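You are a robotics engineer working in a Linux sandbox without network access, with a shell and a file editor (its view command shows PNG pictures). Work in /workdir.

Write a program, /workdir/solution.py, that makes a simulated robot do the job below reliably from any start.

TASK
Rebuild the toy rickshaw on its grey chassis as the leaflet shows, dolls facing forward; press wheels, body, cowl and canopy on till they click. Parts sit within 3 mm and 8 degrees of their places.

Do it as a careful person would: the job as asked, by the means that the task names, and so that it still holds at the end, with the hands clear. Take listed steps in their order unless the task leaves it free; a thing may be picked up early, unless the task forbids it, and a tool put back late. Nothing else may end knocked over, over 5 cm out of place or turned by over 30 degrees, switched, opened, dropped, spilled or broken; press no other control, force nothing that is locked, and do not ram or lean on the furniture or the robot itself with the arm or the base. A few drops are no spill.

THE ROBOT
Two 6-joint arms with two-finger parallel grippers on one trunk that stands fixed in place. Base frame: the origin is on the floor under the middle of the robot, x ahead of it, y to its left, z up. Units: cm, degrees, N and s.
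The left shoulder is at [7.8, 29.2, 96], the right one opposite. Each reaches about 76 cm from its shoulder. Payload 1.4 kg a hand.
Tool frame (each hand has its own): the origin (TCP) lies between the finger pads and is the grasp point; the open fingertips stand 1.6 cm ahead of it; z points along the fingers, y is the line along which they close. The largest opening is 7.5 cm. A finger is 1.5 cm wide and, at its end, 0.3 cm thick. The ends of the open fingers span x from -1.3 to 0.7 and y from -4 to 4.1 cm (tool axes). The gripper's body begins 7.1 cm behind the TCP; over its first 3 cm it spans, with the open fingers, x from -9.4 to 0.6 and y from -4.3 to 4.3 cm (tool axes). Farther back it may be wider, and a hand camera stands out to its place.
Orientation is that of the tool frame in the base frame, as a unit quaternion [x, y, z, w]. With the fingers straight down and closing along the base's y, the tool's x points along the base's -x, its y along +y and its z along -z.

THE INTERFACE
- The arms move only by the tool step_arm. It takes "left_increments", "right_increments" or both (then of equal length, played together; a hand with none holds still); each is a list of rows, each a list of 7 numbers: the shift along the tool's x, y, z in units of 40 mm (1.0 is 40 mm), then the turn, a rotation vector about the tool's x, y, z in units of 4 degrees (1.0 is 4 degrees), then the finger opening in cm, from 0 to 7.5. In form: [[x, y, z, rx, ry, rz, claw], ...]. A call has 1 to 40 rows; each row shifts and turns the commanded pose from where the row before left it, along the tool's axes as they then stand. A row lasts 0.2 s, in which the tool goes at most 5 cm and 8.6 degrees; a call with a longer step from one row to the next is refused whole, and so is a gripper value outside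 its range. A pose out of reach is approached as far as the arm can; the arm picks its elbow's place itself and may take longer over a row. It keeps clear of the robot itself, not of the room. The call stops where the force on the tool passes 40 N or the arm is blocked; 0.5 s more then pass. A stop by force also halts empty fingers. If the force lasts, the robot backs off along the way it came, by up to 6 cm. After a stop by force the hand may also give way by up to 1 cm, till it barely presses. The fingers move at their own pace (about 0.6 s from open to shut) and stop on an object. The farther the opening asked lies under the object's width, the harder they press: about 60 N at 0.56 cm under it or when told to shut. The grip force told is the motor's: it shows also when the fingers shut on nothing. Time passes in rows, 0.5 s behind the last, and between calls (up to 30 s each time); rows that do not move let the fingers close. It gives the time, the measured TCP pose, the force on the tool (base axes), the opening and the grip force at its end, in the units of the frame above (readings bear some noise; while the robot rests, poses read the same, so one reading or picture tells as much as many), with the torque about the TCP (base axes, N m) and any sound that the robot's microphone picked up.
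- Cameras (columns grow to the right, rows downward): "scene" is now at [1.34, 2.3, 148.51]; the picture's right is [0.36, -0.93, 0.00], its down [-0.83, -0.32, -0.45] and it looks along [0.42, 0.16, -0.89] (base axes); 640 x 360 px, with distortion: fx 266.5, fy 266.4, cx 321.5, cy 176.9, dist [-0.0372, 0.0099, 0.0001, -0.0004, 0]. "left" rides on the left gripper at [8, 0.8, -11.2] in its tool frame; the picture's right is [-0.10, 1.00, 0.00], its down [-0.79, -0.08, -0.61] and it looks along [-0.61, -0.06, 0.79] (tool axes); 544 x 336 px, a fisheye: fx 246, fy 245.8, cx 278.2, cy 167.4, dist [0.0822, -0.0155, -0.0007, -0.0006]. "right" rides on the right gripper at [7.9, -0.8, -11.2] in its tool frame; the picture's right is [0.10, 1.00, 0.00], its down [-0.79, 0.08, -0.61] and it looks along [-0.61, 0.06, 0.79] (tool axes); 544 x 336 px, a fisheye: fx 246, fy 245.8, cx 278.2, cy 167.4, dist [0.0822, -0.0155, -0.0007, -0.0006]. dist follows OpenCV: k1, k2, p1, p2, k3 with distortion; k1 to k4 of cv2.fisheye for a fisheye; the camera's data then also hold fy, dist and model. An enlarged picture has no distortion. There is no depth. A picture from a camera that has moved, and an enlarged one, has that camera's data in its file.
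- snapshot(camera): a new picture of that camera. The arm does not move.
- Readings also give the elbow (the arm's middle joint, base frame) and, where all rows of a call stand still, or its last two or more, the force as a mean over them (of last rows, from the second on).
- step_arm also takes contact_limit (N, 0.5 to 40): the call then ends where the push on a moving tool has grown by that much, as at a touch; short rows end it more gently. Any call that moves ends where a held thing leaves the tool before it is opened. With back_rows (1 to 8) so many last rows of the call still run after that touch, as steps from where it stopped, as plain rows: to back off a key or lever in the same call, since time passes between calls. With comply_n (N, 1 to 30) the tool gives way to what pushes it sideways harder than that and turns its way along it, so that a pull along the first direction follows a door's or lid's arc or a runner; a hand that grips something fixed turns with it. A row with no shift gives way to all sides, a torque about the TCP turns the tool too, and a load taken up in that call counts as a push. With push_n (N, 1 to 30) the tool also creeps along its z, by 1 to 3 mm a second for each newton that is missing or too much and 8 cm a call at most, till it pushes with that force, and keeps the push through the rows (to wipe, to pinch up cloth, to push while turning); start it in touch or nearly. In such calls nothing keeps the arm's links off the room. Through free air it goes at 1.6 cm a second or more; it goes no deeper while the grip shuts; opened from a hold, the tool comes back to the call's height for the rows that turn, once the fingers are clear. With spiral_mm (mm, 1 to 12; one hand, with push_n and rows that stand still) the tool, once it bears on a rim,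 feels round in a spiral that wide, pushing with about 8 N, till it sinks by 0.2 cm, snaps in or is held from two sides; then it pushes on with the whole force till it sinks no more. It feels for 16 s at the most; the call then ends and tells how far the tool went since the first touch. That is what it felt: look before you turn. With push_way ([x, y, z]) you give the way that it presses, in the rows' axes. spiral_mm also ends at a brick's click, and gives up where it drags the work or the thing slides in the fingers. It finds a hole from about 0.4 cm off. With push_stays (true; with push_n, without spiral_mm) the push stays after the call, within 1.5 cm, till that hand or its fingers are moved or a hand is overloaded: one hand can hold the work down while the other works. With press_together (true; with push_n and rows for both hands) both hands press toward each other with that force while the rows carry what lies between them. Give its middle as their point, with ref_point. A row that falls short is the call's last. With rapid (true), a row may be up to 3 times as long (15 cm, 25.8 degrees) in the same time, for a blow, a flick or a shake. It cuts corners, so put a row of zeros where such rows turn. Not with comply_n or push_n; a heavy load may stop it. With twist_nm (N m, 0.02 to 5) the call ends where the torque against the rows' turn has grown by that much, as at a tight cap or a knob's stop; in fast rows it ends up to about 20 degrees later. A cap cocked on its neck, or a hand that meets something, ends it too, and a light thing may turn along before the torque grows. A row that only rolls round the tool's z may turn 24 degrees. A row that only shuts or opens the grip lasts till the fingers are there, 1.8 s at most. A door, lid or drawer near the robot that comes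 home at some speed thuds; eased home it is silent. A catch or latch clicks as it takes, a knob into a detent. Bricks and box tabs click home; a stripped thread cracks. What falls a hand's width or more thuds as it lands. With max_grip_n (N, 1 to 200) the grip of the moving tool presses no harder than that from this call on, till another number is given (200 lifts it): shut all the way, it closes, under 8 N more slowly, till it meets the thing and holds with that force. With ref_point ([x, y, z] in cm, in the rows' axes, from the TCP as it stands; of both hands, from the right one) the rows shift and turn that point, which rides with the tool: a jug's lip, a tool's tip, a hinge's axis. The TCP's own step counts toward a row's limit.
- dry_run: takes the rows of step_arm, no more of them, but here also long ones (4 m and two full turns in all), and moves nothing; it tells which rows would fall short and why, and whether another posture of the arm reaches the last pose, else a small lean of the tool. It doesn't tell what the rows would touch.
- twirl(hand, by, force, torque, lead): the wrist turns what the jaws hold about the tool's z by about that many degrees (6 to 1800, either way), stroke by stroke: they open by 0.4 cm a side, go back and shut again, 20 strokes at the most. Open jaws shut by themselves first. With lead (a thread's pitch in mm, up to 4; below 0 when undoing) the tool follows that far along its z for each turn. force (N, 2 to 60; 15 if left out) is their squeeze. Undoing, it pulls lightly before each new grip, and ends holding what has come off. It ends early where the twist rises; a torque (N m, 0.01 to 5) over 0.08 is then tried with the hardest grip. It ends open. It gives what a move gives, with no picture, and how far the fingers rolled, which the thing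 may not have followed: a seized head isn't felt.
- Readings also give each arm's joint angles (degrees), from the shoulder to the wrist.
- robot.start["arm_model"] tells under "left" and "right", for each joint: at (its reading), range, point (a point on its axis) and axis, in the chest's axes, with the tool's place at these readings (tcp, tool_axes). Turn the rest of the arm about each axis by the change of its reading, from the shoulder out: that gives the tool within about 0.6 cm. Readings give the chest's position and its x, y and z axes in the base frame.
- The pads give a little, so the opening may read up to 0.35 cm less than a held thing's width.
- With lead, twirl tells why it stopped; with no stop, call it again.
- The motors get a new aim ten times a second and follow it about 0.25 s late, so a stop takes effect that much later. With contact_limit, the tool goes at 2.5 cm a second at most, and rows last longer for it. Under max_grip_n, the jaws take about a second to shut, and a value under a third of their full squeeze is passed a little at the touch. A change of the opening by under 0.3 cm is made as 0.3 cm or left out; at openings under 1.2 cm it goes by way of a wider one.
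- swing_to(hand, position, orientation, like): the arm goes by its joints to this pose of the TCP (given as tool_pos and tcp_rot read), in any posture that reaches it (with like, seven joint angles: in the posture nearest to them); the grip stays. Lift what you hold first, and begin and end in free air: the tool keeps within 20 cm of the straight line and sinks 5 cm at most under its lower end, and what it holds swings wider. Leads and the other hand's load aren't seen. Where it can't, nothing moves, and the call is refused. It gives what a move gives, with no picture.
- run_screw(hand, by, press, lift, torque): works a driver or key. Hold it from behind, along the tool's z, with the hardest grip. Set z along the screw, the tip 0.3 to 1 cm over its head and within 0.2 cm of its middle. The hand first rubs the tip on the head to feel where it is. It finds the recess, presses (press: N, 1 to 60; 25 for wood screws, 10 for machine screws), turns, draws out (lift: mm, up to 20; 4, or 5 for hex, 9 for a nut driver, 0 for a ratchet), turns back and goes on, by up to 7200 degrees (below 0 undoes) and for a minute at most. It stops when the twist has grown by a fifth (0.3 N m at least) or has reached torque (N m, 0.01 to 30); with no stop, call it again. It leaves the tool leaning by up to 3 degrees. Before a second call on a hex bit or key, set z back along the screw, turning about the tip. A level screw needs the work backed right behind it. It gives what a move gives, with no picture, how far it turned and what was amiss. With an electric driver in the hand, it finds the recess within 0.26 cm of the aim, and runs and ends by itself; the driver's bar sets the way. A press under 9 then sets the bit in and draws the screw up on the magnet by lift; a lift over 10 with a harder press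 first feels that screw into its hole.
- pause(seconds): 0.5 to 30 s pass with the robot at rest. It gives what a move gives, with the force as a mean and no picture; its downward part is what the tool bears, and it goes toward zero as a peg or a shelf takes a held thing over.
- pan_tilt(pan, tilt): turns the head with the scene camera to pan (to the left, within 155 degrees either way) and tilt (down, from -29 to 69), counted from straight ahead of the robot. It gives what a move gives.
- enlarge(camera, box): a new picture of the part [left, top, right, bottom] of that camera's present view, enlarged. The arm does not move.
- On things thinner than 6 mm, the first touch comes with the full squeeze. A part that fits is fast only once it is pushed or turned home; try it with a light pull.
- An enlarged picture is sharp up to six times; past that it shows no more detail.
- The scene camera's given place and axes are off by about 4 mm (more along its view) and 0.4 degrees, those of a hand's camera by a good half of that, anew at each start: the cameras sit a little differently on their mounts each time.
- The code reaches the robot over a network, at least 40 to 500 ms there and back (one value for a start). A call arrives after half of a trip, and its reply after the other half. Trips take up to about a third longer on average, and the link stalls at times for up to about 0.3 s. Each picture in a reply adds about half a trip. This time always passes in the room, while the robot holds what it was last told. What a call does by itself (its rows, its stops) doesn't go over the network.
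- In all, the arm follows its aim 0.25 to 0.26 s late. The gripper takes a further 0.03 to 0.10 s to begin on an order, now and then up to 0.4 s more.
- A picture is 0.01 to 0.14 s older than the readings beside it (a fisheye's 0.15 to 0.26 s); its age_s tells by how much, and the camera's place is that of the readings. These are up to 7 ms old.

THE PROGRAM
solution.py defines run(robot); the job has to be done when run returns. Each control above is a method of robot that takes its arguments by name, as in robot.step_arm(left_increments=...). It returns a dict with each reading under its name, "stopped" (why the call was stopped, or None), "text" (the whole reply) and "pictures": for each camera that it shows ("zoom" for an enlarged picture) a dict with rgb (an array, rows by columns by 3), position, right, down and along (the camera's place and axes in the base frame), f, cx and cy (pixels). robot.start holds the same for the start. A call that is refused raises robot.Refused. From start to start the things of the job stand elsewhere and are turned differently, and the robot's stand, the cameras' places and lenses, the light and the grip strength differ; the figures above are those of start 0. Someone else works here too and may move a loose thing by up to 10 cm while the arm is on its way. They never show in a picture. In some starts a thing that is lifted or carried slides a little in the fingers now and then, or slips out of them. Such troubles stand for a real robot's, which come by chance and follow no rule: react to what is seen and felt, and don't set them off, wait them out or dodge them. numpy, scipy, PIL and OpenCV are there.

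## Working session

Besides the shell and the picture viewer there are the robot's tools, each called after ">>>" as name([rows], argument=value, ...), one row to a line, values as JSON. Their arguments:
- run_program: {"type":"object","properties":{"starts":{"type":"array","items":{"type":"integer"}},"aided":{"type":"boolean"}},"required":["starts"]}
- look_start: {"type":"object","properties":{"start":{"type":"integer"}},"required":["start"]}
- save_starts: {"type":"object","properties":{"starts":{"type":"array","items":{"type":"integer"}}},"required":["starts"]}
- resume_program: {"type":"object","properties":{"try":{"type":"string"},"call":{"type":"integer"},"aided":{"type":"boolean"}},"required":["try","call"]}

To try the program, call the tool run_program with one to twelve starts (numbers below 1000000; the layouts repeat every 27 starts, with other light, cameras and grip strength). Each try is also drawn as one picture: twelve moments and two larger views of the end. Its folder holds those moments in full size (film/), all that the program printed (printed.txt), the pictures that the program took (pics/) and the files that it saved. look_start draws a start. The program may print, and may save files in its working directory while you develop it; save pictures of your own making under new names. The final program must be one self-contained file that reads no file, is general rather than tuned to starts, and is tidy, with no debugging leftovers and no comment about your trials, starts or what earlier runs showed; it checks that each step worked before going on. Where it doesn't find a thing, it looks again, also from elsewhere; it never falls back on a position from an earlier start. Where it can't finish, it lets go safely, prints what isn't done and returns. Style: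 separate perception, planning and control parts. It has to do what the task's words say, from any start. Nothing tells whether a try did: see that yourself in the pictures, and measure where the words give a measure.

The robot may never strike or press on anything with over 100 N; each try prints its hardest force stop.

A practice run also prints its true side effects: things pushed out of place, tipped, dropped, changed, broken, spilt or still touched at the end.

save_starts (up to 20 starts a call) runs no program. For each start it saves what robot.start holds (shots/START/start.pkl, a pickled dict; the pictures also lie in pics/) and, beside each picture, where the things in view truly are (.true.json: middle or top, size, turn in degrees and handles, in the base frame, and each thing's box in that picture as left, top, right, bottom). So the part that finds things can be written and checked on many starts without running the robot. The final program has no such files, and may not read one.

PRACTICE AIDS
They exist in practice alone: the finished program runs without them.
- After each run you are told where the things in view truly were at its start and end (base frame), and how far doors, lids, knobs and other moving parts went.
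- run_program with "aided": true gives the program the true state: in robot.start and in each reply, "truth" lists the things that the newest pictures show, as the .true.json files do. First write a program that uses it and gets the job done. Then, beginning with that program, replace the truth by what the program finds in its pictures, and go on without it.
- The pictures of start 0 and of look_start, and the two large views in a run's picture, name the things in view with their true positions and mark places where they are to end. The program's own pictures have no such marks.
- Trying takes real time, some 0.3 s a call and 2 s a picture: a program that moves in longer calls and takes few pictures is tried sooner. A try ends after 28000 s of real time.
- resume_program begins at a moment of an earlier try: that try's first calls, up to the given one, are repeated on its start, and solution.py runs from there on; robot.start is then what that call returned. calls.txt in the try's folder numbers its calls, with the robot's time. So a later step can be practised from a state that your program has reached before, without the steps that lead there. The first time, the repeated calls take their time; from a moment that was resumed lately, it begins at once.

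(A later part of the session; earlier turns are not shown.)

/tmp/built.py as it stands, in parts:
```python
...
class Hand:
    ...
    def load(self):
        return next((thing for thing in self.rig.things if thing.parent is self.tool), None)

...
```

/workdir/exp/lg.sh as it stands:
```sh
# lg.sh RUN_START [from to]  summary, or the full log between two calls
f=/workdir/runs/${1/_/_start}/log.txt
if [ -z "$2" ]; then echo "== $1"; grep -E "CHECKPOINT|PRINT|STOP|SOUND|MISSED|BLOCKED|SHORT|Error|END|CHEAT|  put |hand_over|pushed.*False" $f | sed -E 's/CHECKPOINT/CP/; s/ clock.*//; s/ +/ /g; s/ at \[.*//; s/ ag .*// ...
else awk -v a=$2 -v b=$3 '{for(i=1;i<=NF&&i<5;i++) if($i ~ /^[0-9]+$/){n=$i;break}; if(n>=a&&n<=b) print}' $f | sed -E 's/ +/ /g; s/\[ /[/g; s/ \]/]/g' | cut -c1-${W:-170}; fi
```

View /tmp/a.png

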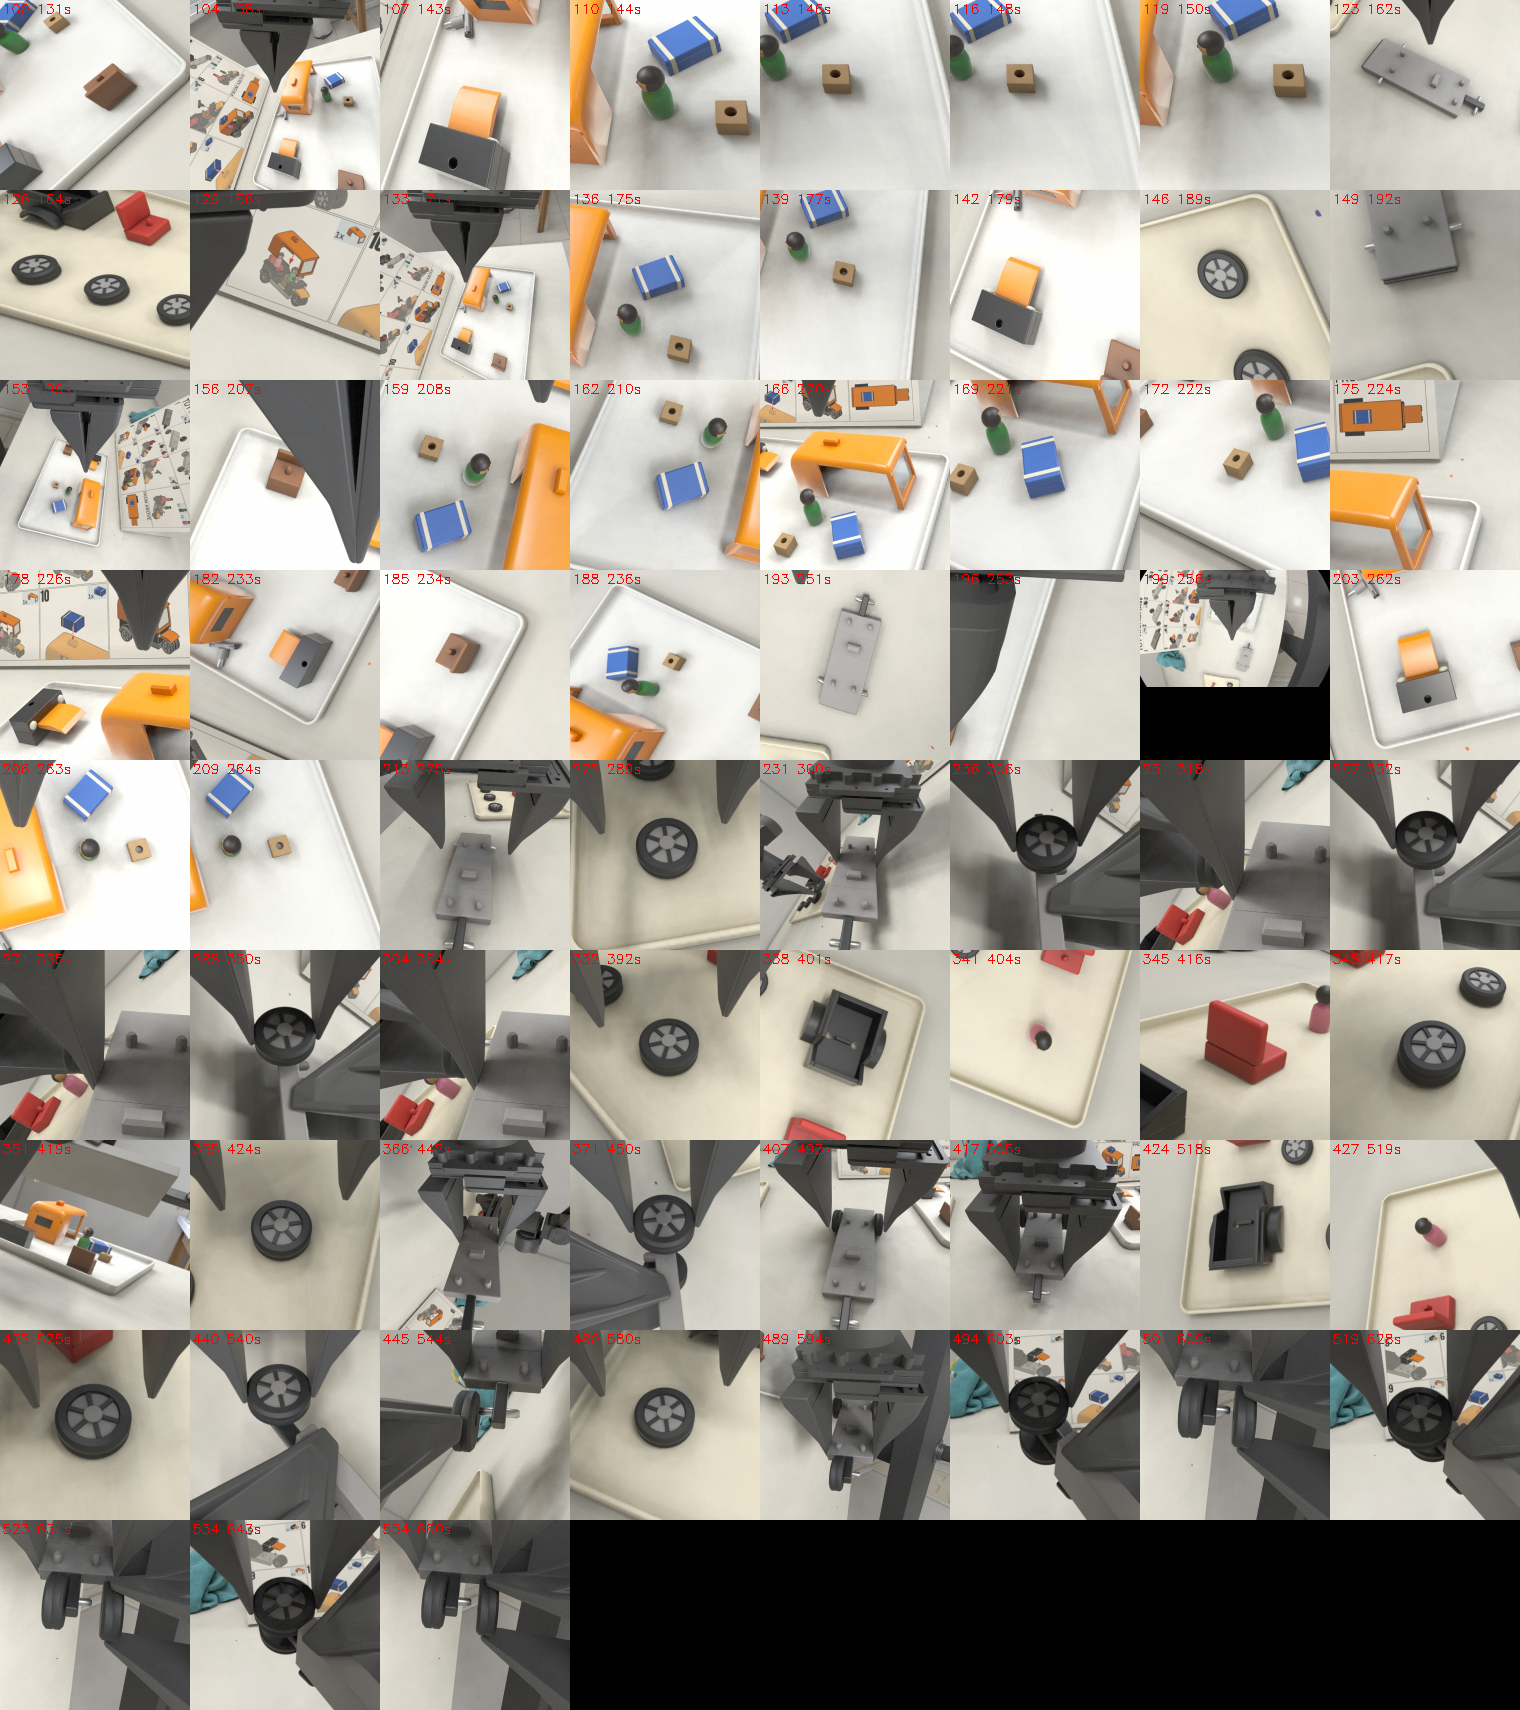

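```bash
cd /workdir; python exp/pc.py 048_68 7 215 560-800/2
```

```text
27 690 690
```

View /tmp/a.png

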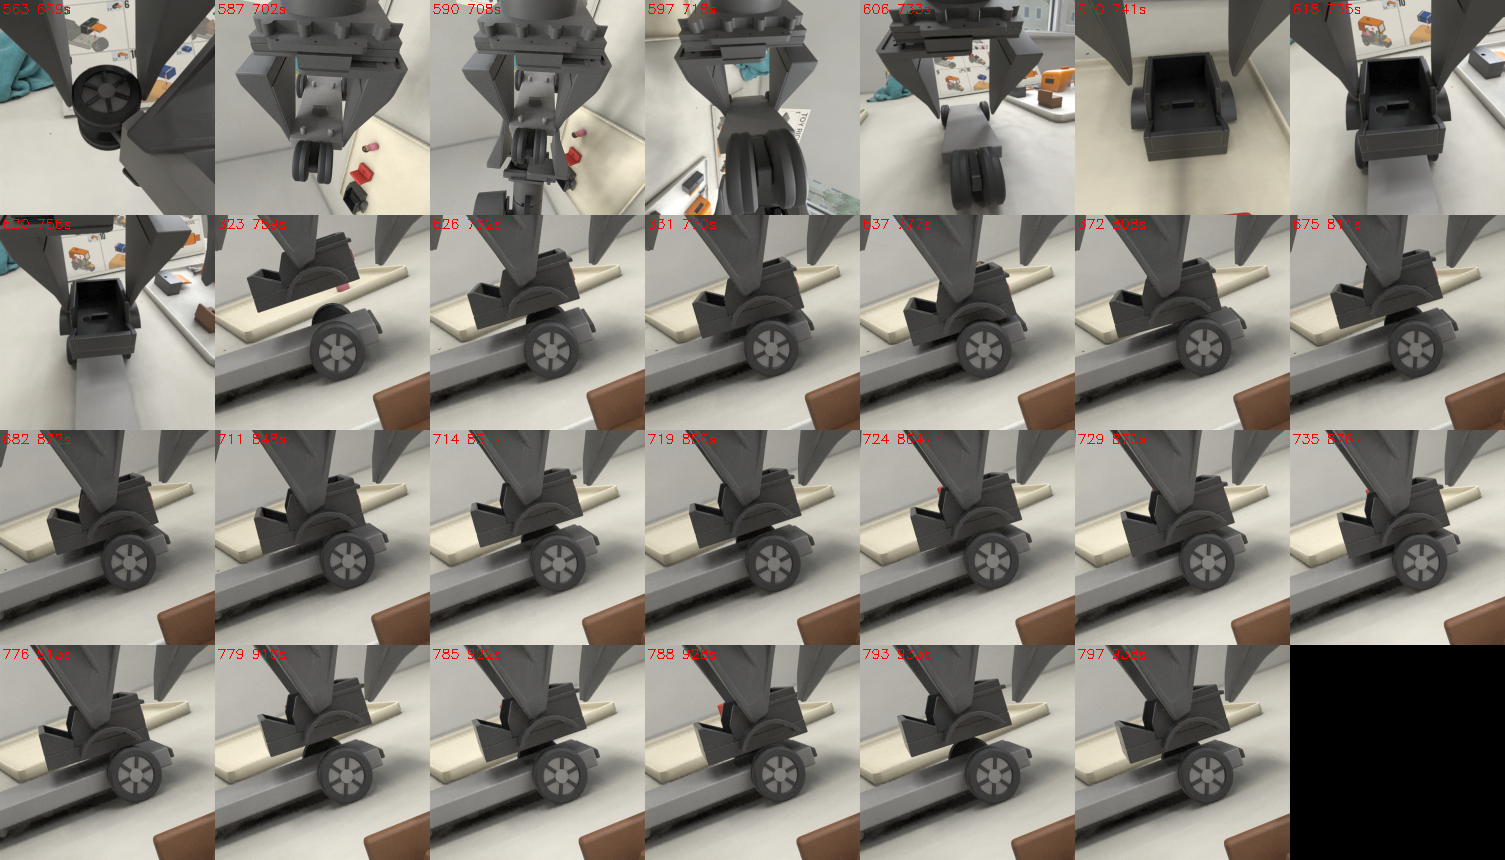

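```bash
cd /workdir; sed -n 1,132p src/scout.py; sed -n 150,272p src/spot.py; grep -n "CHASSIS" -A14 src/parts.py | head -60
```

```text
import functools
import numpy as np
from scipy.ndimage import gaussian_filter
from geo import *
from spot import *
from steps import *


class Finder:
    """Goes through one overview of a hand: checks the known things in it and seeks the lost ones."""

    def __init__(self, eyes, hand, point):
        self.rig, self.eyes, self.hand = eyes.rig, eyes, hand
        self.view = Overview(hand.picture(point, 0.62 * norm(point - hand.camera.pose[:3, 3])), *self.expected())

    def expected(self, but=()):
        """The table, and the things whose places are well known, as the camera should see them."""
        seen = inv(self.hand.camera.pose)
        known = [(thing.shape, seen @ thing.pose) for thing in self.rig.scenery
                 if thing not in but and self.vagueness(thing) < 0.6 + thing.shape.reach / 20]
        return seen @ self.rig.table.pose, known

    def vagueness(self, thing):
        return np.sqrt(np.linalg.eigvalsh(self.rig.belief.doubt(self.hand.camera, thing)[:3, :3])[-1])

    def go_through(self):
        loose = sorted((thing for thing in self.rig.things if not thing.holder and thing.shape.lines is None),
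                       key=lambda thing: -thing.shape.reach)
        traced = self.trace(LEAFLET, np.arange(-40, 41, 4), 0.32), self.trace(TRAY, np.arange(0, 180, 5), 0.32)
        for thing in loose:
            if thing.found and thing.parent is self.rig.table:
                self.check(thing)
        for index, thing in enumerate(loose):
            if not thing.found and all(other.found for other in loose[:index] if other.shape is thing.shape):
                self.seek(thing)
        if not traced[1]:
            self.trace(TRAY, np.arange(0, 180, 5), 0.32)
        self.view.update(*self.expected())

    def trace(self, shape, headings, least):
        """Finds the leaflet or the trays; tells whether one was seen."""
        rig, camera, left = self.rig, self.hand.camera, [thing for thing in self.rig.things if thing.shape is shape]
        self.view.update(*self.expected(left))
        taken, traces = [], self.view.traces(shape, headings)
        for (merit, t), (next_best, _) in zip(traces, traces[1:]):
            twice = any(norm((t - other)[:3, 3]) < 22 for other in taken)
            if merit + 0.6 * (merit - next_best) < least or twice or not left:
                continue
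            taken.append(t)
            thing = min(left, key=lambda thing: norm((thing.pose - camera.pose @ t)[:3, 3]) if thing.found else 22)
            left.remove(thing)
            t = shape.nearest_alike(t, inv(camera.pose) @ thing.pose)
            noise = np.sqrt(0.5 / merit) * np.array([(0.3, 0.3, 0.5), (1.5, 1.5, 1)])
            if thing.found and rig.belief.surprise(camera, thing, t, *noise) < 5:
                rig.belief.tell(camera, thing, t, *noise)
            elif not thing.found or merit > 1.2 * least:
                self.enter(thing, t, spread(*noise))
                settle(rig, thing)
        return bool(taken)

    def enter(self, thing, t, covariance):
        thing.place(self.hand.camera, t, covariance)
        thing.attach(self.rig.table)
        thing.found = True

    def is_near(self, thing, points):
        """Which points on the table may be where a thing was last seen."""
        return norm((points - apply(thing.local, thing.shape.middle))[:, :2]) < 1.5 + 3 * self.vagueness(thing)

    def twins(self, thing):
        return [other for other in self.rig.things if other.shape is thing.shape and other is not thing and other.found
                and not other.holder]

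    def check(self, thing):
        """Measures a thing that is in sight. If it is not clearly where it should be, it is recognised anew."""
        camera, belief = self.hand.camera, self.rig.belief
        self.view.update(*self.expected(thing.members))
        if not self.in_sight(thing.shape, inv(camera.pose) @ thing.pose, 0.8):
            return
        picture = self.vagueness(thing) < 0.6 and self.hand.picture(thing.middle, thing.shape.reach + 2)
        clear = thing.sure and picture and self.eyes.fit(picture, self.hand, thing).agreement > 0.85
        anew = not clear and (picture or not self.twins(thing))
        fit = anew and self.recognise(thing, functools.partial(self.is_near, thing))
        if fit:
            fit.pose = thing.shape.nearest_alike(fit.pose, inv(camera.pose) @ thing.pose)
            if belief.surprise(camera, thing, fit.pose, 0.4, (4, 4, 90 if thing.shape.round else 4)) < 4:
                thing.sure |= fit.sure
            elif (fit.sure or not thing.sure
                  or fit.merit > 0.72 and self.eyes.fit(fit.picture, self.hand, thing).agreement < fit.agreement - 0.1):
                return self.take_in(thing, fit)
            else:
                fit = None
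        if picture:
            doubted = not (thing.sure or fit) and self.eyes.fit(picture, self.hand, thing).agreement < 0.75
            thing.found = not doubted and self.eyes.take_in(picture, self.hand, thing) is not False
        elif fit:
            thing.loosen(spread(0, (0, 0, 90 * thing.shape.round)))
            belief.absorb(camera, thing, fit)

    def seek(self, thing):
        def likely(points):
            taken = [self.is_near(twin, points) for twin in self.twins(thing)]
            return (distances_out(self.rig, points).min(0) < 70) & (points[:, 0] > 15) & ~np.any(taken, 0)

        self.view.update(*self.expected())
        fit = self.recognise(thing, likely)
        if fit:
            self.take_in(thing, fit)

    def take_in(self, thing, fit):
        self.enter(thing, fit.pose, spread(2, 20))
        self.rig.belief.absorb(self.hand.camera, thing, fit)
        thing.sure = fit.sure
        settle(self.rig, thing)

    def in_sight(self, shape, t, share):
        points, lens = apply(t, shape.skin[:, :3]), self.hand.lens
        return np.mean(self.view.shows(points) & lens.inside(lens.pixels(points))) > share

    def recognise(self, thing, likely):
        """Enlarges the places that look most like a thing with all that sits on it; gives the fit that proves it."""
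        shape = thing.shape.joined((part.shape, inv(thing.pose) @ part.pose) for part in thing.members[1:])
        view, camera, fits = self.view, self.hand.camera, []
        places = [view.guesses(shape, ray) for ray in view.spots(shape, likely, 8)]
        places = [guesses for guesses in places if guesses[0][0] > 0.27 and self.in_sight(shape, guesses[0][1], 0.6)]
        for guesses in sorted(places, key=lambda guesses: -guesses[0][0])[:3]:
            picture = self.hand.picture(apply(camera.pose @ guesses[0][1], shape.middle), shape.reach + 2)
            fits.append(view.proof(picture, shape, guesses, self.rig.belief.doubt(camera, self.rig.table)))
            if fits[-1] and fits[-1].merit > 0.78:
                break
        return max(filter(None, fits), key=lambda fit: fit.merit, default=None)

                slide = ray * (middle @ self.table[:3, 2]) / (ray @ self.table[:3, 2]) - middle
                found.append(((merit + 2 * gains.max()) / 3, pose(slide) @ t))
        for merit, t in sorted(found, key=lambda entry: -entry[0]):
            if all(angle_between(t, shape.nearest_alike(other, t)) > 50 for _, other in unlike):
                unlike.append((merit, t))
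        return unlike

    def proof(self, picture, shape, guesses, doubt):
        """Fits guesses in a sharper picture. Gives the best fit, marked as `sure` or not, or None if none is good.
        `doubt` is that of the table's pose."""
        fits, guesses = [], self.sharpened(picture, shape, guesses)
        for count, (likeness, t) in enumerate(guesses[:10]):
            best = max((fit.agreement for fit, *_ in fits), default=None)
            settled = best and (best < min(0.12 * count, 0.5) or best > 0.95 and likeness < 0.85 * guesses[0][0])
            if settled or likeness < 0.6 * guesses[0][0]:
                break
            middle = apply(t, shape.middle)
            level = inv(t) @ pose(middle, self.table[:3, :3])
            sight = inv(t) @ pose(middle, frame_along(middle, (0, 1, 0)))
            lever = adjoint(inv(t @ level) @ self.table)
            unsure, aside = np.sqrt(np.diag(lever @ doubt @ lever.T)), 0.1 + 0.04 * shape.reach
            covariance = spread((aside, aside, 0.35 + 1.2 * unsure[2]), 0, sight)
            covariance += spread(0, (*(2 + 4 / shape.reach + np.degrees(unsure[3:5])), 8), level)
            fit = best_fit(picture, shape, t, covariance, self.known)
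            chief, colours = self.colouring(shape, fit.pose)
            if chief > 0.28 and fit.extent > 2 * shape.reach and self.has_room(shape, fit.pose):
                fits.append((fit, likeness, chief, colours))
            elif not fits and count > 3:
                break
        if not fits:
            return None
        extent = max((fit for fit, *_ in fits), key=lambda fit: fit.merit).extent
        ratings = np.array([(fit.merit - 0.5) * fit.extent / extent + 0.3 * (likeness + colours)
                            for fit, likeness, _, colours in fits])
        best, likeness, chief, _ = fits[ratings.argmax()]
        rivals = [shape.turn_between(fit.pose, best.pose) > 35 for fit, *_ in fits]
        merit = best.merit * min(1, 0.25 + best.extent / Outline(picture, shape, best.pose).weight.sum())
        best.sure = bool(merit > 0.78 and np.all(ratings[rivals] < ratings.max() - 0.08))
        return best if merit > 0.72 or merit > 0.5 and merit + 0.5 * (chief + likeness) > 1.25 else None

    def colouring(self, shape, t):
        """How well the picture shows a shape's colours at a pose: its chief colour, and all of them."""
        middle, steps = apply(t, shape.middle), np.linspace(-shape.reach, shape.reach, 45)
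        axes = frame_along(middle, (0, 1, 0))
        rays = unit(middle + steps[:, None, None] * axes[:, 0] + steps[:, None] * axes[:, 1]).reshape(-1, 3)
        depth, colours = first_hits([(shape, t)], rays)
        shown = (depth < first_hits(self.known, rays)[0]) & self.picture.inside(self.picture.pixels(rays))
        if not shown.any():
            return 0, 0
        colours, kinds = np.unique(colours[shown], axis=0, return_inverse=True)
        seen = self.seen(self.picture.pixels(rays[shown])[None], 0.5)[0]
        alike = resemblance(seen, colours)[np.arange(shown.sum()), kinds.ravel()]
        chief = np.all(colours == shape.main_colours[0], 1)[kinds.ravel()]
        return alike[chief].sum() / (chief.sum() + 0.05 * len(chief)), alike.mean()

    def has_room(self, shape, t):
        """Whether a shape can be at a pose, and is mostly in sight there."""
        skin = np.column_stack([apply(t, shape.skin[:, :3]), shape.skin[:, 3]])
        return self.shows(skin[:, :3]).mean() > 0.6 and all(other.gap(at, skin) > -0.45 for other, at in self.known)

    def ridges(self, sign):
        """For eight directions, how much each pixel looks like a thin bright (1) or dark (-1) line on pale ground."""
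        light, width, maps = self.tones[..., 0], max(2.0, (0.3 + 0.08 * sign) * self.scale), []
        offsets = np.stack(np.meshgrid(*[np.arange(-12, 13)] * 2, 0), -1)[:, :, 0]
        for axes in turn("z", np.arange(8) * 22.5)[:, :3, :3]:
            along, across, _ = np.moveaxis(offsets @ axes, -1, 0)
            strips = [np.exp(-0.5 * (along / 3) ** 2 - 0.5 * ((across - side * width) / 0.6) ** 2)
                      for side in (0, -1, 1)]
            middle, *sides = (cv2.filter2D(light, -1, strip / strip.sum()) for strip in strips)
            ridge = np.maximum(np.min(sign * (middle - np.array(sides)), 0) - 0.008, 0)
            maps.append(np.float32(ridge / (ridge + 0.015) * (np.min(sides, 0) > -0.35)))
        return np.maximum(maps - np.roll(maps, 4, 0), 0)

    def traces(self, shape, headings):
        """The poses in which a standing shape's lines and prints suit the picture best, with the share that is seen."""
        sign, points, tangents = shape.lines
        layers = [*self.ridges(sign),
                  *(np.float32(resemblance(self.tones, [COLOURS[colour]])[..., 0]) for colour, _ in shape.prints)]

        def scores(poses, slack):
            reach = slack * self.scale
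            maps = np.array([cv2.GaussianBlur(swollen(layer, reach), (0, 0), 0.5 + 0.3 * reach) for layer in layers])

            def support(here, layer):
                pixels = np.clip(self.picture.pixels(here) + 0.5, 0, self.picture.size - 1).astype(int)
                return np.mean((maps[layer, pixels[..., 1], pixels[..., 0]] - 0.12 - 0.1 * slack) * self.shows(here), 1)

            for batch in np.array_split(poses.astype(np.float32), 1 + len(poses) // 800):
                here, there = (apply(batch, p) for p in (points, points + 0.3 * tangents))
                ways = np.rint(heading(self.picture.pixels(there) - self.picture.pixels(here)) / 22.5).astype(int) % 8
                printed = sum(support(apply(batch, spots), 8 + n) / 3 for n, (_, spots) in enumerate(shape.prints))
                yield support(here, ways) + printed

        spots = np.stack(np.meshgrid(np.arange(30, 95, 1.5), np.arange(-50, 70, 1.5), 0), -1).reshape(-1, 3)
        poses = (self.table @ pose(spots)[self.picture.inside(self.picture.pixels(apply(self.table, spots)))][:, None]
                 @ turn("z", headings)).reshape(-1, 4, 4)
        merit, best = np.concatenate(list(scores(poses, 0.9))), []
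        while len(best) < 4 and np.isfinite(merit).any():
            best.append(poses[merit.argmax()])
            merit[apart(poses, best[-1]) < 4] = -np.inf
        best = np.reshape(best, (-1, 4, 4))
        for slack, width in ((0.45, 1), (0.2, 0.5), (0.1, 0.25), (0, 0.12), (0, 0.05)) if len(best) else ():
            twists = SCATTER[:500] * width * [0.7, 0.7, 0.5, 0.02, 0.02, 0.04]
            poses = best[:, None] @ pose(twists[:, :3], rot(twists[:, 3:]))
            merit = np.concatenate(list(scores(poses.reshape(-1, 4, 4), slack))).reshape(len(best), -1)
            best = poses[np.arange(len(best)), merit.argmax(1)]
        return sorted(zip(merit.max(-1, initial=0), best), key=lambda entry: -entry[0]) if len(best) else []

    def brink(self, points):
        """The table's front edge: the nearest long step in lightness before some points on the table.
        Gives a level pose on it whose x points to the table, in the table's frame; or None."""
        lines = shift(y=points[:, 1].mean()) @ pose(np.outer(np.arange(12, 60, 0.25), (1, 0, 0)))
        lines = lines[:, None] @ turn("z", np.arange(-15, 15, 0.5))
        lines = lines[apply(inv(lines), points[ConvexHull(points[:, :2]).vertices])[..., 0].min(-1) > 1]
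        if not len(lines):
            return None
        along = np.outer(np.arange(-36, 37, 1.5), (0, 1, 0))
        on, off = (apply(self.table @ lines, along + [x, 0, 0]) for x in (0.45, -0.45))
        shown = self.shows(on) & self.shows(off)
        steps = np.subtract(*(self.picture.sample(self.picture.pixels(side))[..., 0] for side in (on, off)))
        shares = np.sum(np.clip(steps / 0.08, 0, 1) * shown, 1) / np.maximum(shown.sum(1), 20)
        clear = shares > max(0.55, 0.85 * shares.max())
        return lines[clear][np.argmax((lines[:, 0, 3] + 20 * shares)[clear])] if clear.any() else None
47:CHASSIS = Shape([
48-    box((0, 12.9), 2.5, (0, 1.2), "grey", 0.03), box((12.9, 15.5), 0.365, (0.02, 1.2), "black"),
49-    box((-0.28, 0), 2.38, (0.28, 0.81), "black"), bevelled((8.5, 9.27), 0.84, (1.2, 1.93), "grey"),
50-    *mirrored(stub(2.82, 2.5, 3.3), stub(14.73, 0.365, 1.19), *(peg(x, 1.3, 1.2, 2, "grey") for x in (3.52, 12.01)))],
51-    [((x, 0, 0.6), "y", 5.0, abs(x - 7.5) / 4) for x in (1.0, 4.8, 6.0, 7.2, 8.6, 10.2, 11.6)])
52-WHEEL = Shape([lathe([(1.55, 0), (1.7, 0.22), (1.7, 0.87), (1.55, 1.02)], "black", sides=32),
53-               lathe([(1.1, 0.9), (1.1, 1.025)], "hub", sides=24, trust=0.5),
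54-               lathe([(0.3, -0.005), (0.3, 0.1)], "hole", sides=12, trust=0.7)],
55-              across(0.55, 3.4, 0), alike=0, round_=True)
56-BODY = Shape([
57-    box(3.5, 2.5, (0, 0.9), "black"), box((-3.5, -3.14), 2.5, (0.9, 3.2), "black"),
58-    box((3.15, 3.5), 2.5, (0.9, 2.4), "black"), box((-3.76, -3.5), 2.76, (2.45, 2.7), "black"),
59-    box((-0.09, 0.21), 0.8, (0.9, 1.5), "black"), box((-3.53, -3.5), 1.02, (1.04, 1.79), "yellow"),
60-    *mirrored(slab([(-3.5, 0.9), (-3.5, 3.2), (0.81, 3.2), (1.41, 2.0), (1.41, 0.9)], (2.14, 2.5), "black"),
61-              slab([(1.41, 0.9), (1.41, 1.37), (3.15, 2.4), (3.5, 2.4), (3.5, 0.9)], (2.14, 2.5), "black"),
```

```bash
cd /workdir; sed -n 1,150p src/spot.py; python exp/pc.py 048_68 8 190 1-62
```

```text
import cv2
import numpy as np
from numpy.lib.stride_tricks import sliding_window_view
from scipy.spatial import ConvexHull
from geo import *
from vision import *
from parts import HEAD


def resemblance(seen, colours):
    """How much tones, taken relative to the table's, look like each of some colours lit from above: from 0 to 1."""
    wanted = 0.75 * (tones(colours) - tones(COLOURS["table"]))
    off, strength, hue = seen[..., None, :] - wanted, norm(wanted[:, 1:]), unit(wanted[:, 1:] + 1e-6)
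    paler, beside = np.sum(off[..., 1:] * hue, -1), off[..., 1] * hue[:, 1] - off[..., 2] * hue[:, 0]
    misfit = ((off[..., 0] / 0.33) ** 2 + (paler / (0.07 + 0.35 * strength)) ** 2
              + (beside / (0.07 + 0.15 * strength)) ** 2)
    return np.exp(-0.5 * misfit) * np.clip(norm(seen)[..., None] / (norm(wanted) + 1e-3) * 4 - 0.8, 0, 1)


def bareness(seen):
    """How much such tones look like the table, a tray or a faint shadow on them."""
    return np.clip((seen[..., 0] + 0.45) / 0.35, 0, 1) * np.clip((0.4 - norm(seen[..., 1:])) / 0.2, 0, 1)


def swollen(image, pixels):
    return cv2.dilate(image, cv2.getStructuringElement(cv2.MORPH_ELLIPSE, (2 * int(pixels) + 1,) * 2))


def edge_maps(picture, slack):
    """For sixteen directions, how clearly the picture grows lighter that way within so many pixels of each one."""
    slopes = np.dstack(np.gradient(picture.blurred(1)[..., 0])[::-1])
    turned = (slopes @ axes for axes in np.float32(turn("z", np.arange(16) * 22.5)[:, :2, :2]))
    clear = (np.maximum(each[..., 0] - 1.2 * np.abs(each[..., 1]) - 0.004, 0) for each in turned)
    return np.array([cv2.GaussianBlur(swollen(each / (each + 0.015), slack), (0, 0), slack / 2) for each in clear])


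def facing(picture, shape, poses, others):
    """For some turns of a doll about its axis, how well its skin and hair lie where the picture shows them."""
    head, steps = apply(poses[0], HEAD), np.linspace(-0.75, 0.75, 30)
    disc = np.array([(a, b, 0) for a in steps for b in steps if np.hypot(a, b) < 0.75])
    rays = unit(head + disc @ frame_along(head, (0, 1, 0)).T)
    rays = rays[first_hits(others, rays)[0] > norm(head)]
    white = np.median(picture.tones[picture.tones[..., 0] >= np.percentile(picture.tones[..., 0], 80)], 0)
    warmth = (picture.sample(picture.pixels(rays)[None])[0] - white) @ (0, 1, -1) if len(rays) else np.zeros(0)
    skin = [np.all(first_hits([(shape, t)], rays)[1] == COLOURS["skin"], 1) for t in poses]
    return skin @ np.clip((warmth - 0.22) / 0.12, -1, 1)


class Overview:
    """A picture of the table from above, made ready for seeking things in it. Poses are in the camera's frame."""

    STRIDE = 3

    def __init__(self, picture, table, known):
        self.picture = picture
        self.pixels = np.stack(np.meshgrid(*(np.arange(1, size, self.STRIDE) for size in picture.size)), -1)
        self.rays = picture.rays(self.pixels)
        self.update(table, known)
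        self.scale = picture.focal[0] / np.percentile(self.distances(self.rays, 0), 30)
        coarse, size = picture.sample(self.pixels, picture.blurred(1.4)), self.scale / self.STRIDE
        white = np.median(coarse[(coarse[..., 0] >= np.percentile(coarse[..., 0], 65))], 0)
        light = cv2.morphologyEx(coarse[..., 0], cv2.MORPH_CLOSE, np.ones((int(9 * size),) * 2))
        light = cv2.GaussianBlur(np.maximum(light, white[0] - 0.3), (0, 0), 2 * size)
        self.tones = picture.tones - white
        self.tones[..., 0] += white[0] - cv2.resize(light, tuple(picture.size))

    def update(self, table, known):
        """`table` is a level pose on the table's top; `known` holds the shapes and poses of what is known there."""
        self.table, self.known = table, known
        self.cover = first_hits(known, self.rays.reshape(-1, 3))[0].reshape(self.rays.shape[:2])

    def distances(self, rays, height):
        """How far along each ray it is to this height over the table."""
        return (self.table[:3, 3] @ self.table[:3, 2] + height) / np.minimum(rays @ self.table[:3, 2], -0.05)

    def shows(self, points, margin=4):
        """Which points are in the picture and not behind anything known."""
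        pixels = self.picture.pixels(points)
        cells = np.clip(pixels // self.STRIDE, 0, np.array(self.cover.shape[::-1]) - 1).astype(int)
        return self.picture.inside(pixels, margin) & (self.cover[cells[..., 1], cells[..., 0]] > norm(points) - 1)

    def seen(self, pixels, blur):
        return self.picture.sample(pixels, cv2.GaussianBlur(self.tones, (0, 0), blur))

    def spots(self, shape, likely, count):
        """Rays toward the patches that have the colours and the size of a shape. `likely` is a test for points."""
        size, distances = shape.reach * self.scale / self.STRIDE, self.distances(self.rays, 1.2)
        alike = resemblance(self.seen(self.pixels, 1), shape.main_colours).astype(np.float32)
        ends = np.rint(2 * size * (1 + turn("z", np.arange(0, 180, 15))[:, None, :2, 0] * [[1], [-1]])).astype(int)
        rods = [cv2.line(np.zeros((int(4 * size) + 2,) * 2, np.uint8), *map(tuple, pair.tolist()), 1) for pair in ends]
        too_long = np.max([cv2.morphologyEx(swollen(alike, 1), cv2.MORPH_OPEN, rod) for rod in rods], 0)
        alike -= too_long.reshape(alike.shape)
        alike = np.maximum(alike, 0) * (1 - swollen(np.uint8(self.cover < distances + 1), 1))[..., None]
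        near, far = (cv2.GaussianBlur(alike, (0, 0), share * size).reshape(alike.shape) for share in (0.35, 1.3))
        merit = np.sqrt(np.maximum(near - far, 0)).mean(-1)
        peaks = (merit >= swollen(merit, 0.6 * size)) & (merit > 0.12)
        peaks[peaks] = likely(apply(inv(self.table), self.rays[peaks] * distances[peaks, None]))
        return self.rays[peaks][np.argsort(-merit[peaks])[:count]]

    def guesses(self, shape, ray):
        """Tries a shape in each rest and heading near a ray; gives merits and poses, the best first."""
        cell, inner, slide = shape.reach / 10, 12, 7
        axes, distance = frame_along(ray, (0, 1, 0)), self.distances(ray, 1.2)
        steps = np.arange(-inner - slide, inner + slide + 1) * cell
        rays = unit(ray * distance + steps[:, None, None] * axes[:, 0] + steps[:, None] * axes[:, 1])
        pixels = self.picture.pixels(rays)
        seen = self.seen(pixels, max(0.5, 0.35 * cell * self.scale))
        seen[..., 0] -= np.clip(np.percentile(seen[..., 0], 55), -0.3, 0)
        colours, kinds = np.unique(shape.colours, axis=0, return_inverse=True)
        layers = np.dstack([resemblance(seen, colours), bareness(seen)])
        cover = first_hits(self.known, rays.reshape(-1, 3))[0].reshape(rays.shape[:2])
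        cover[~self.picture.inside(pixels)] = 0
        layers[np.isfinite(cover), -1] = 0.75
        layers[cover < distance + 1, :-1] = 0.25
        windows = sliding_window_view(layers, (2 * inner + 1,) * 2, (0, 1)).reshape((2 * slide + 1) ** 2, -1)
        shifts, core = (rays[rim:-rim, rim:-rim].reshape(-1, 3) for rim in (inner, slide))
        found = []
        for rest, _ in shape.rests:
            height = apply(rest, shape.middle)[2] + 0.2
            alike = (shape.alike or 24) if abs(rest[2, 2]) > 0.9 else 1
            for turned in pose(axes=self.table[:3, :3]) @ turn("z", np.arange(0, 360 / alike, 15)) @ rest:
                turned[:3, 3] = -turned[:3, :3] @ shape.middle
                t = pose(ray * self.distances(ray, height)) @ turned
                depth, solid = shape.cast(inv(t)[:3, 3], core @ t[:3, :3])
                within = np.isfinite(depth)
                ring = swollen(np.uint8(within).reshape(2 * inner + 1, -1), 2).ravel() - within
                inside = (kinds.ravel()[solid] == np.arange(len(colours))[:, None]) * within
                merits = (windows[:, :inside.size] @ inside.ravel() / within.sum()
                          * (windows[:, inside.size:] @ ring / ring.sum()))
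                best = shifts[merits.argmax()]
                found.append((merits.max() + 0.03 * (rest[2, 2] > 0.9),
                              pose(best * self.distances(best, height)) @ turned))
        return sorted(found, key=lambda entry: -entry[0])

    def sharpened(self, picture, shape, guesses):
        """Slides guesses to where their outlines stand out best in a sharper picture; keeps the unlike ones."""
        scale, found, unlike = picture.focal[0] / norm(apply(guesses[0][1], shape.middle)), [], []
        maps = edge_maps(picture, (0.06 + 0.025 * shape.reach) * scale)
        steps = np.rint(np.linspace(-1.4, 1.4, 25) * scale)
        slides = np.stack(np.meshgrid(steps, steps), -1).reshape(-1, 2)
        for merit, t in guesses[:70]:
            outline = Outline(picture, shape, t, (), 50)
            if merit > 0.55 * guesses[0][0] and outline.distinct.sum() > 5:
                ways = np.rint(heading(outline.outward * np.sign(outline.contrast[:, :1])) / 22.5).astype(int) % 16
                pixels = np.clip(outline.pixel + slides[:, None], 0, picture.size - 1).astype(int)
                gains = np.average(maps[ways, pixels[..., 1], pixels[..., 0]], 1, outline.weight * outline.distinct)
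                gains -= 0.04 * norm(slides) / scale
                middle = apply(t, shape.middle)
                ray = picture.rays(picture.pixels(middle) + slides[gains.argmax()])
                slide = ray * (middle @ self.table[:3, 2]) / (ray @ self.table[:3, 2]) - middle
58 690 690
```

View /tmp/a.png

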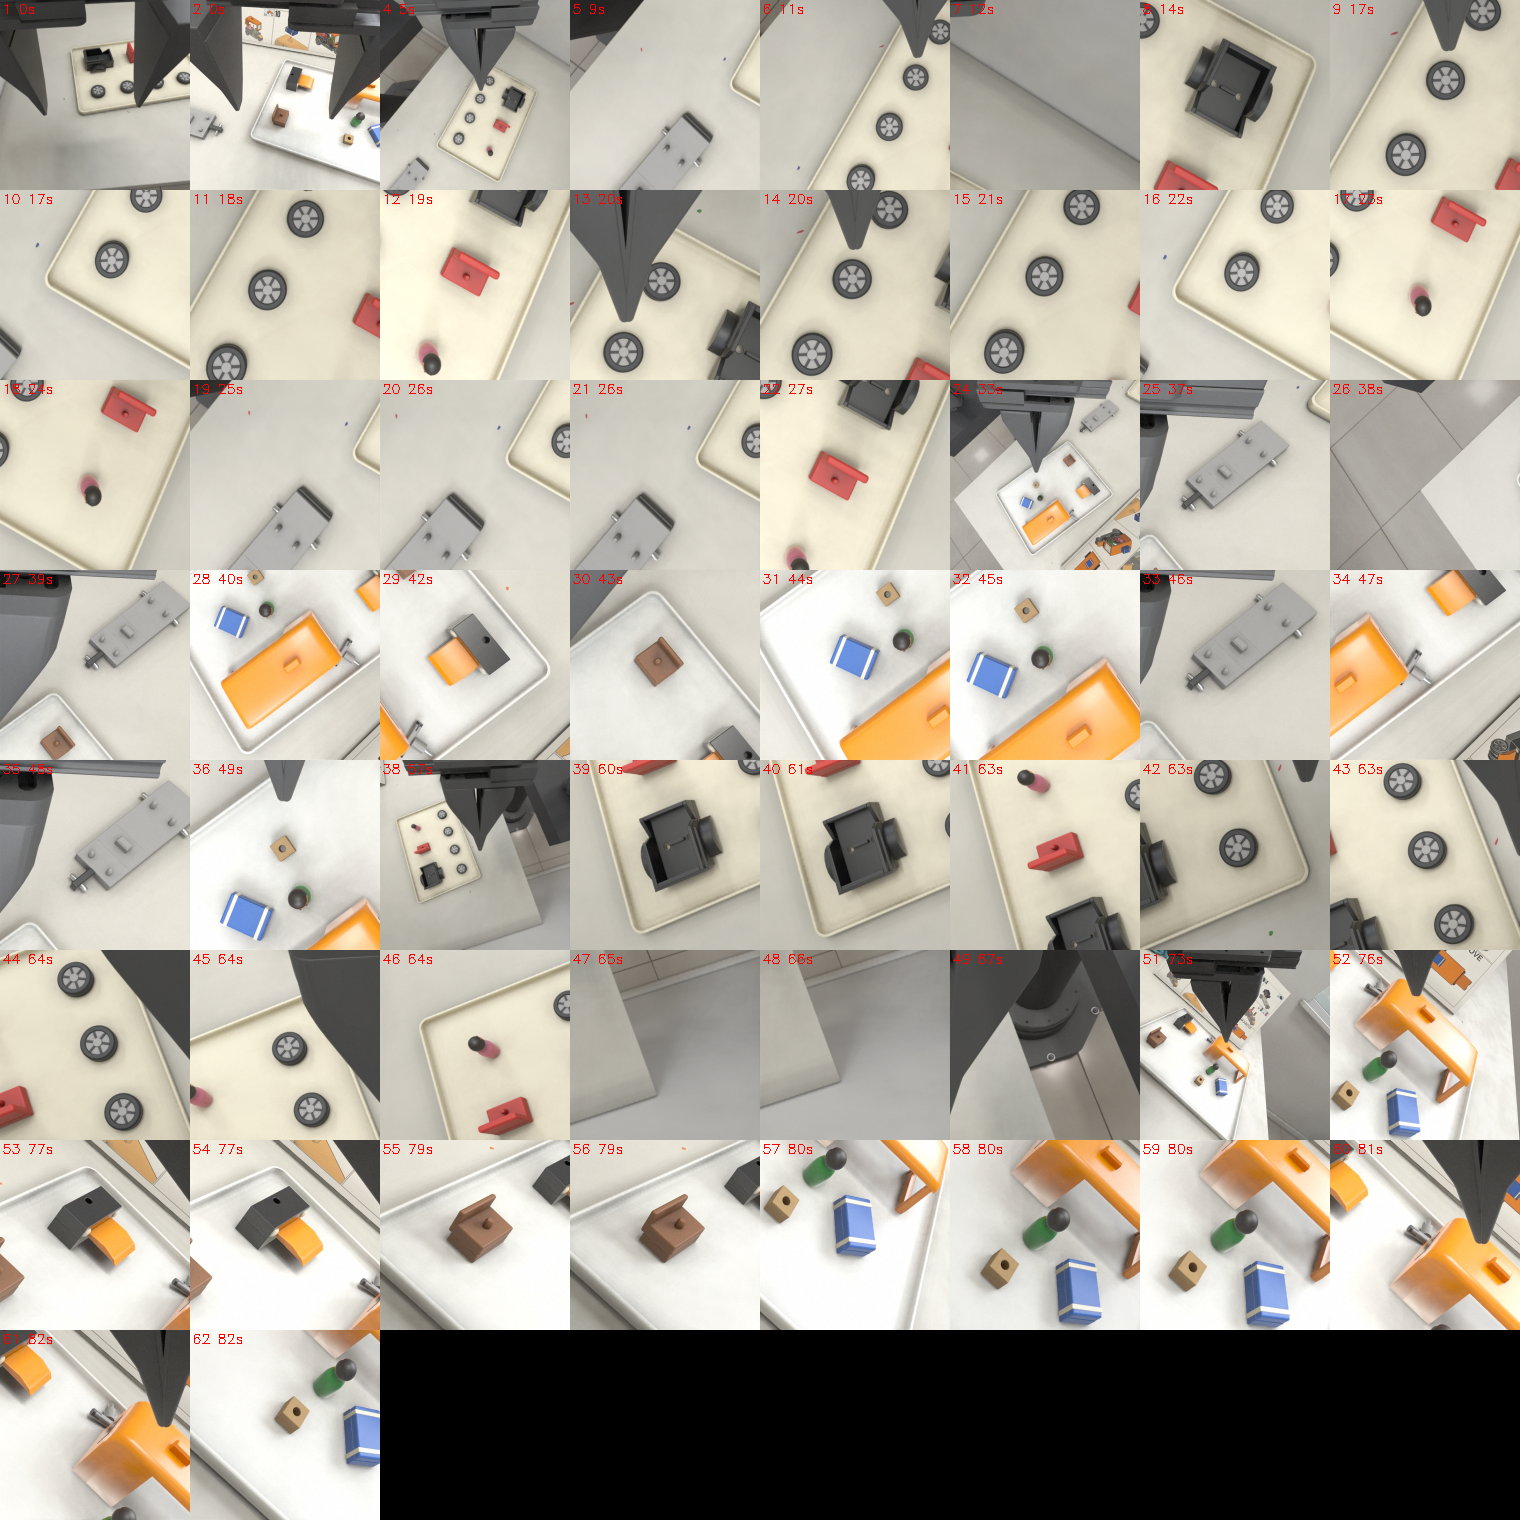

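```bash
cd /workdir; grep -h "FOUND.*chassis" runs/04[5-7]_start*/log.txt /dev/null | awk '{print $NF}' | sort | uniq -c; grep -B1 "FOUND.*chassis.* -1\.\|FOUND.*chassis.*-0\.9" runs/0[34]*_start*/log.txt | cut -c1-170; python - <<'EOF'
import json,glob
S=set()
for f in glob.glob('/workdir/shots/*/pics/*.true.json'):
    for t in json.load(open(f))['things']:
        if 'chassis' in t['name']: S.add((int(f.split('/')[3]),t['tilt']))
print(sorted(S))
EOF
L=330 W=60 bash exp/lg.sh 047_65 | head -12
```

```text
      2 1.]
     28 ]
runs/035_start12/log.txt-    proof 130 chassis OK 89/90 88/88 82/71 81/70 71/20 70/11 69/24 69/30 ext 4.7 TRUE
runs/035_start12/log.txt:    FOUND 130 chassis [52.98  9.1  73.94] z [-0.01 -0.02 -1.  ]
--
runs/035_start14/log.txt-    proof 59 chassis OK 87/90 85/90 84/67 83/72 71/20 70/14 69/15 67/14 54/4 53/8 ext 5.4 TRUE
runs/035_start14/log.txt:    FOUND 59 chassis [39.33  3.02 74.85] z [ 0.01 -0.   -1.  ]
--
runs/035_start16/log.txt-    proof 5 chassis OK 83/92 82/66 82/93 76/72 72/21 71/20 70/15 69/21 56/8 56/7 ext 4.9 TRUE
runs/035_start16/log.txt:    FOUND 5 chassis [47.72  6.7  73.84] z [ 0.02  0.03 -1.  ]
--
runs/036_start14/log.txt-    proof 59 chassis UNSURE 86/91 84/92 84/66 82/72 73/22 72/13 71/12 67/14 54/7 54/3 ext 5.4 TRUE
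runs/036_start14/log.txt:    FOUND 59 chassis [39.38  3.51 74.98] z [ 0.01  0.   -1.  ]
--
runs/037_start1/log.txt-    proof 24 chassis OK 75/88 75/73 74/38 72/29 72/33 72/31 70/43 69/29 ext 3.8 [43. -4. 75.]
runs/037_start1/log.txt:    FOUND 24 chassis [42.71 -1.44 73.85] z [0.08 0.03 1.  ]
--
runs/044_start28/log.txt-    proof 25 chassis UNSURE 58/87 57/31 56/30 55/36 55/46 54/57 54/11 54/16 53/52 52/47 ext 3.3 [45. -4. 77.]
runs/044_start28/log.txt:    FOUND 25 chassis [43.77 -2.01 73.34] z [-0.06 -0.04 -1.  ]
--
runs/045_start14/log.txt-    proof 60 chassis UNSURE 87/92 86/66 85/90 83/71 82/22 82/18 79/16 ext 5.5 TRUE
runs/045_start14/log.txt:    FOUND 60 chassis [38.67  3.88 74.84] z [ 0.01 -0.   -1.  ]
--
runs/046_start55/log.txt-    proof 24 chassis UNSURE 76/87 74/88 73/19 73/42 72/70 70/17 70/75 68/14 ext 4.0 TRUE
runs/046_start55/log.txt:    FOUND 24 chassis [43.51 -1.22 73.91] z [0.06 0.03 1.  ]
--
runs/047_start65/log.txt-    proof 46 chassis UNSURE 81/85 80/88 80/64 77/69 77/31 77/30 74/28 74/39 ext 5.7 TRUE
runs/047_start65/log.txt:    FOUND 46 chassis [49.41  6.88 74.56] z [ 0.01  0.01 -1.  ]
--
runs/047_start67/log.txt-    proof 5 chassis UNSURE 75/85 75/82 74/67 73/66 73/37 72/32 69/31 69/40 ext 3.2 [44. 10. 76.]
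runs/047_start67/log.txt:    FOUND 5 chassis [43.27  7.16 74.41] z [ 0.03 -0.   -1.  ]
[(0, 0), (1, 0), (2, 0), (3, 0), (4, 0), (5, 0), (6, 0), (7, 0), (8, 0), (9, 0), (10, 0), (11, 0), (12, 0), (13, 0), (14, 0), (15, 0), (16, 0)]
== 047_65

CP look_around call 0 | see 34 r block MISSED
CP mount_wheel_1 call 75 | STOP 80 stopped in row 4 (left hand): the force on the tool | BLOCKED 81 left [-0. 0.03 -0.53 0.17 0.36 -0.04] [-0.4 1.9  |!! 82  the chassis was not gripped as planned
CP mount_wheel_1 call 82 | STOP 87 stopped in row 5 (left hand): the force on the tool | BLOCKED 88 left [-0.01 -0.06 -0.44 0.08 0.12 0.24] [-0.6 1. |!! 89  the chassis was not gripped as planned
CP mount_wheel_1 call 89 | see 115 r block MISSED | BLOCKED 138 left [-0.07 -0.06 -0.1 0.2 -0.33 -0.02] [ 0.8 - | put 141 chassis left w 5.0 | SOUND 194 snap
CP mount_wheel_2 call 200 | SOUND 235 snap
CP mount_wheel_3 call 241 | put 241 chassis right w 5.0 | BLOCKED 259 right [ 0.03 -0.1 -0.16 -0.04 0.08 -0.24] [0.3  | SOUND 302 snap
CP mount_wheel_4 call 307 | SOUND 349 snap
CP stand_the_chassis_on_its_wheels call 357 | put 357 chassis right w 5.02
CP mount_the_body call 368 | SOUND 415 snap
CP mount_the_cowl call 419 | SOUND 454 snap
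```

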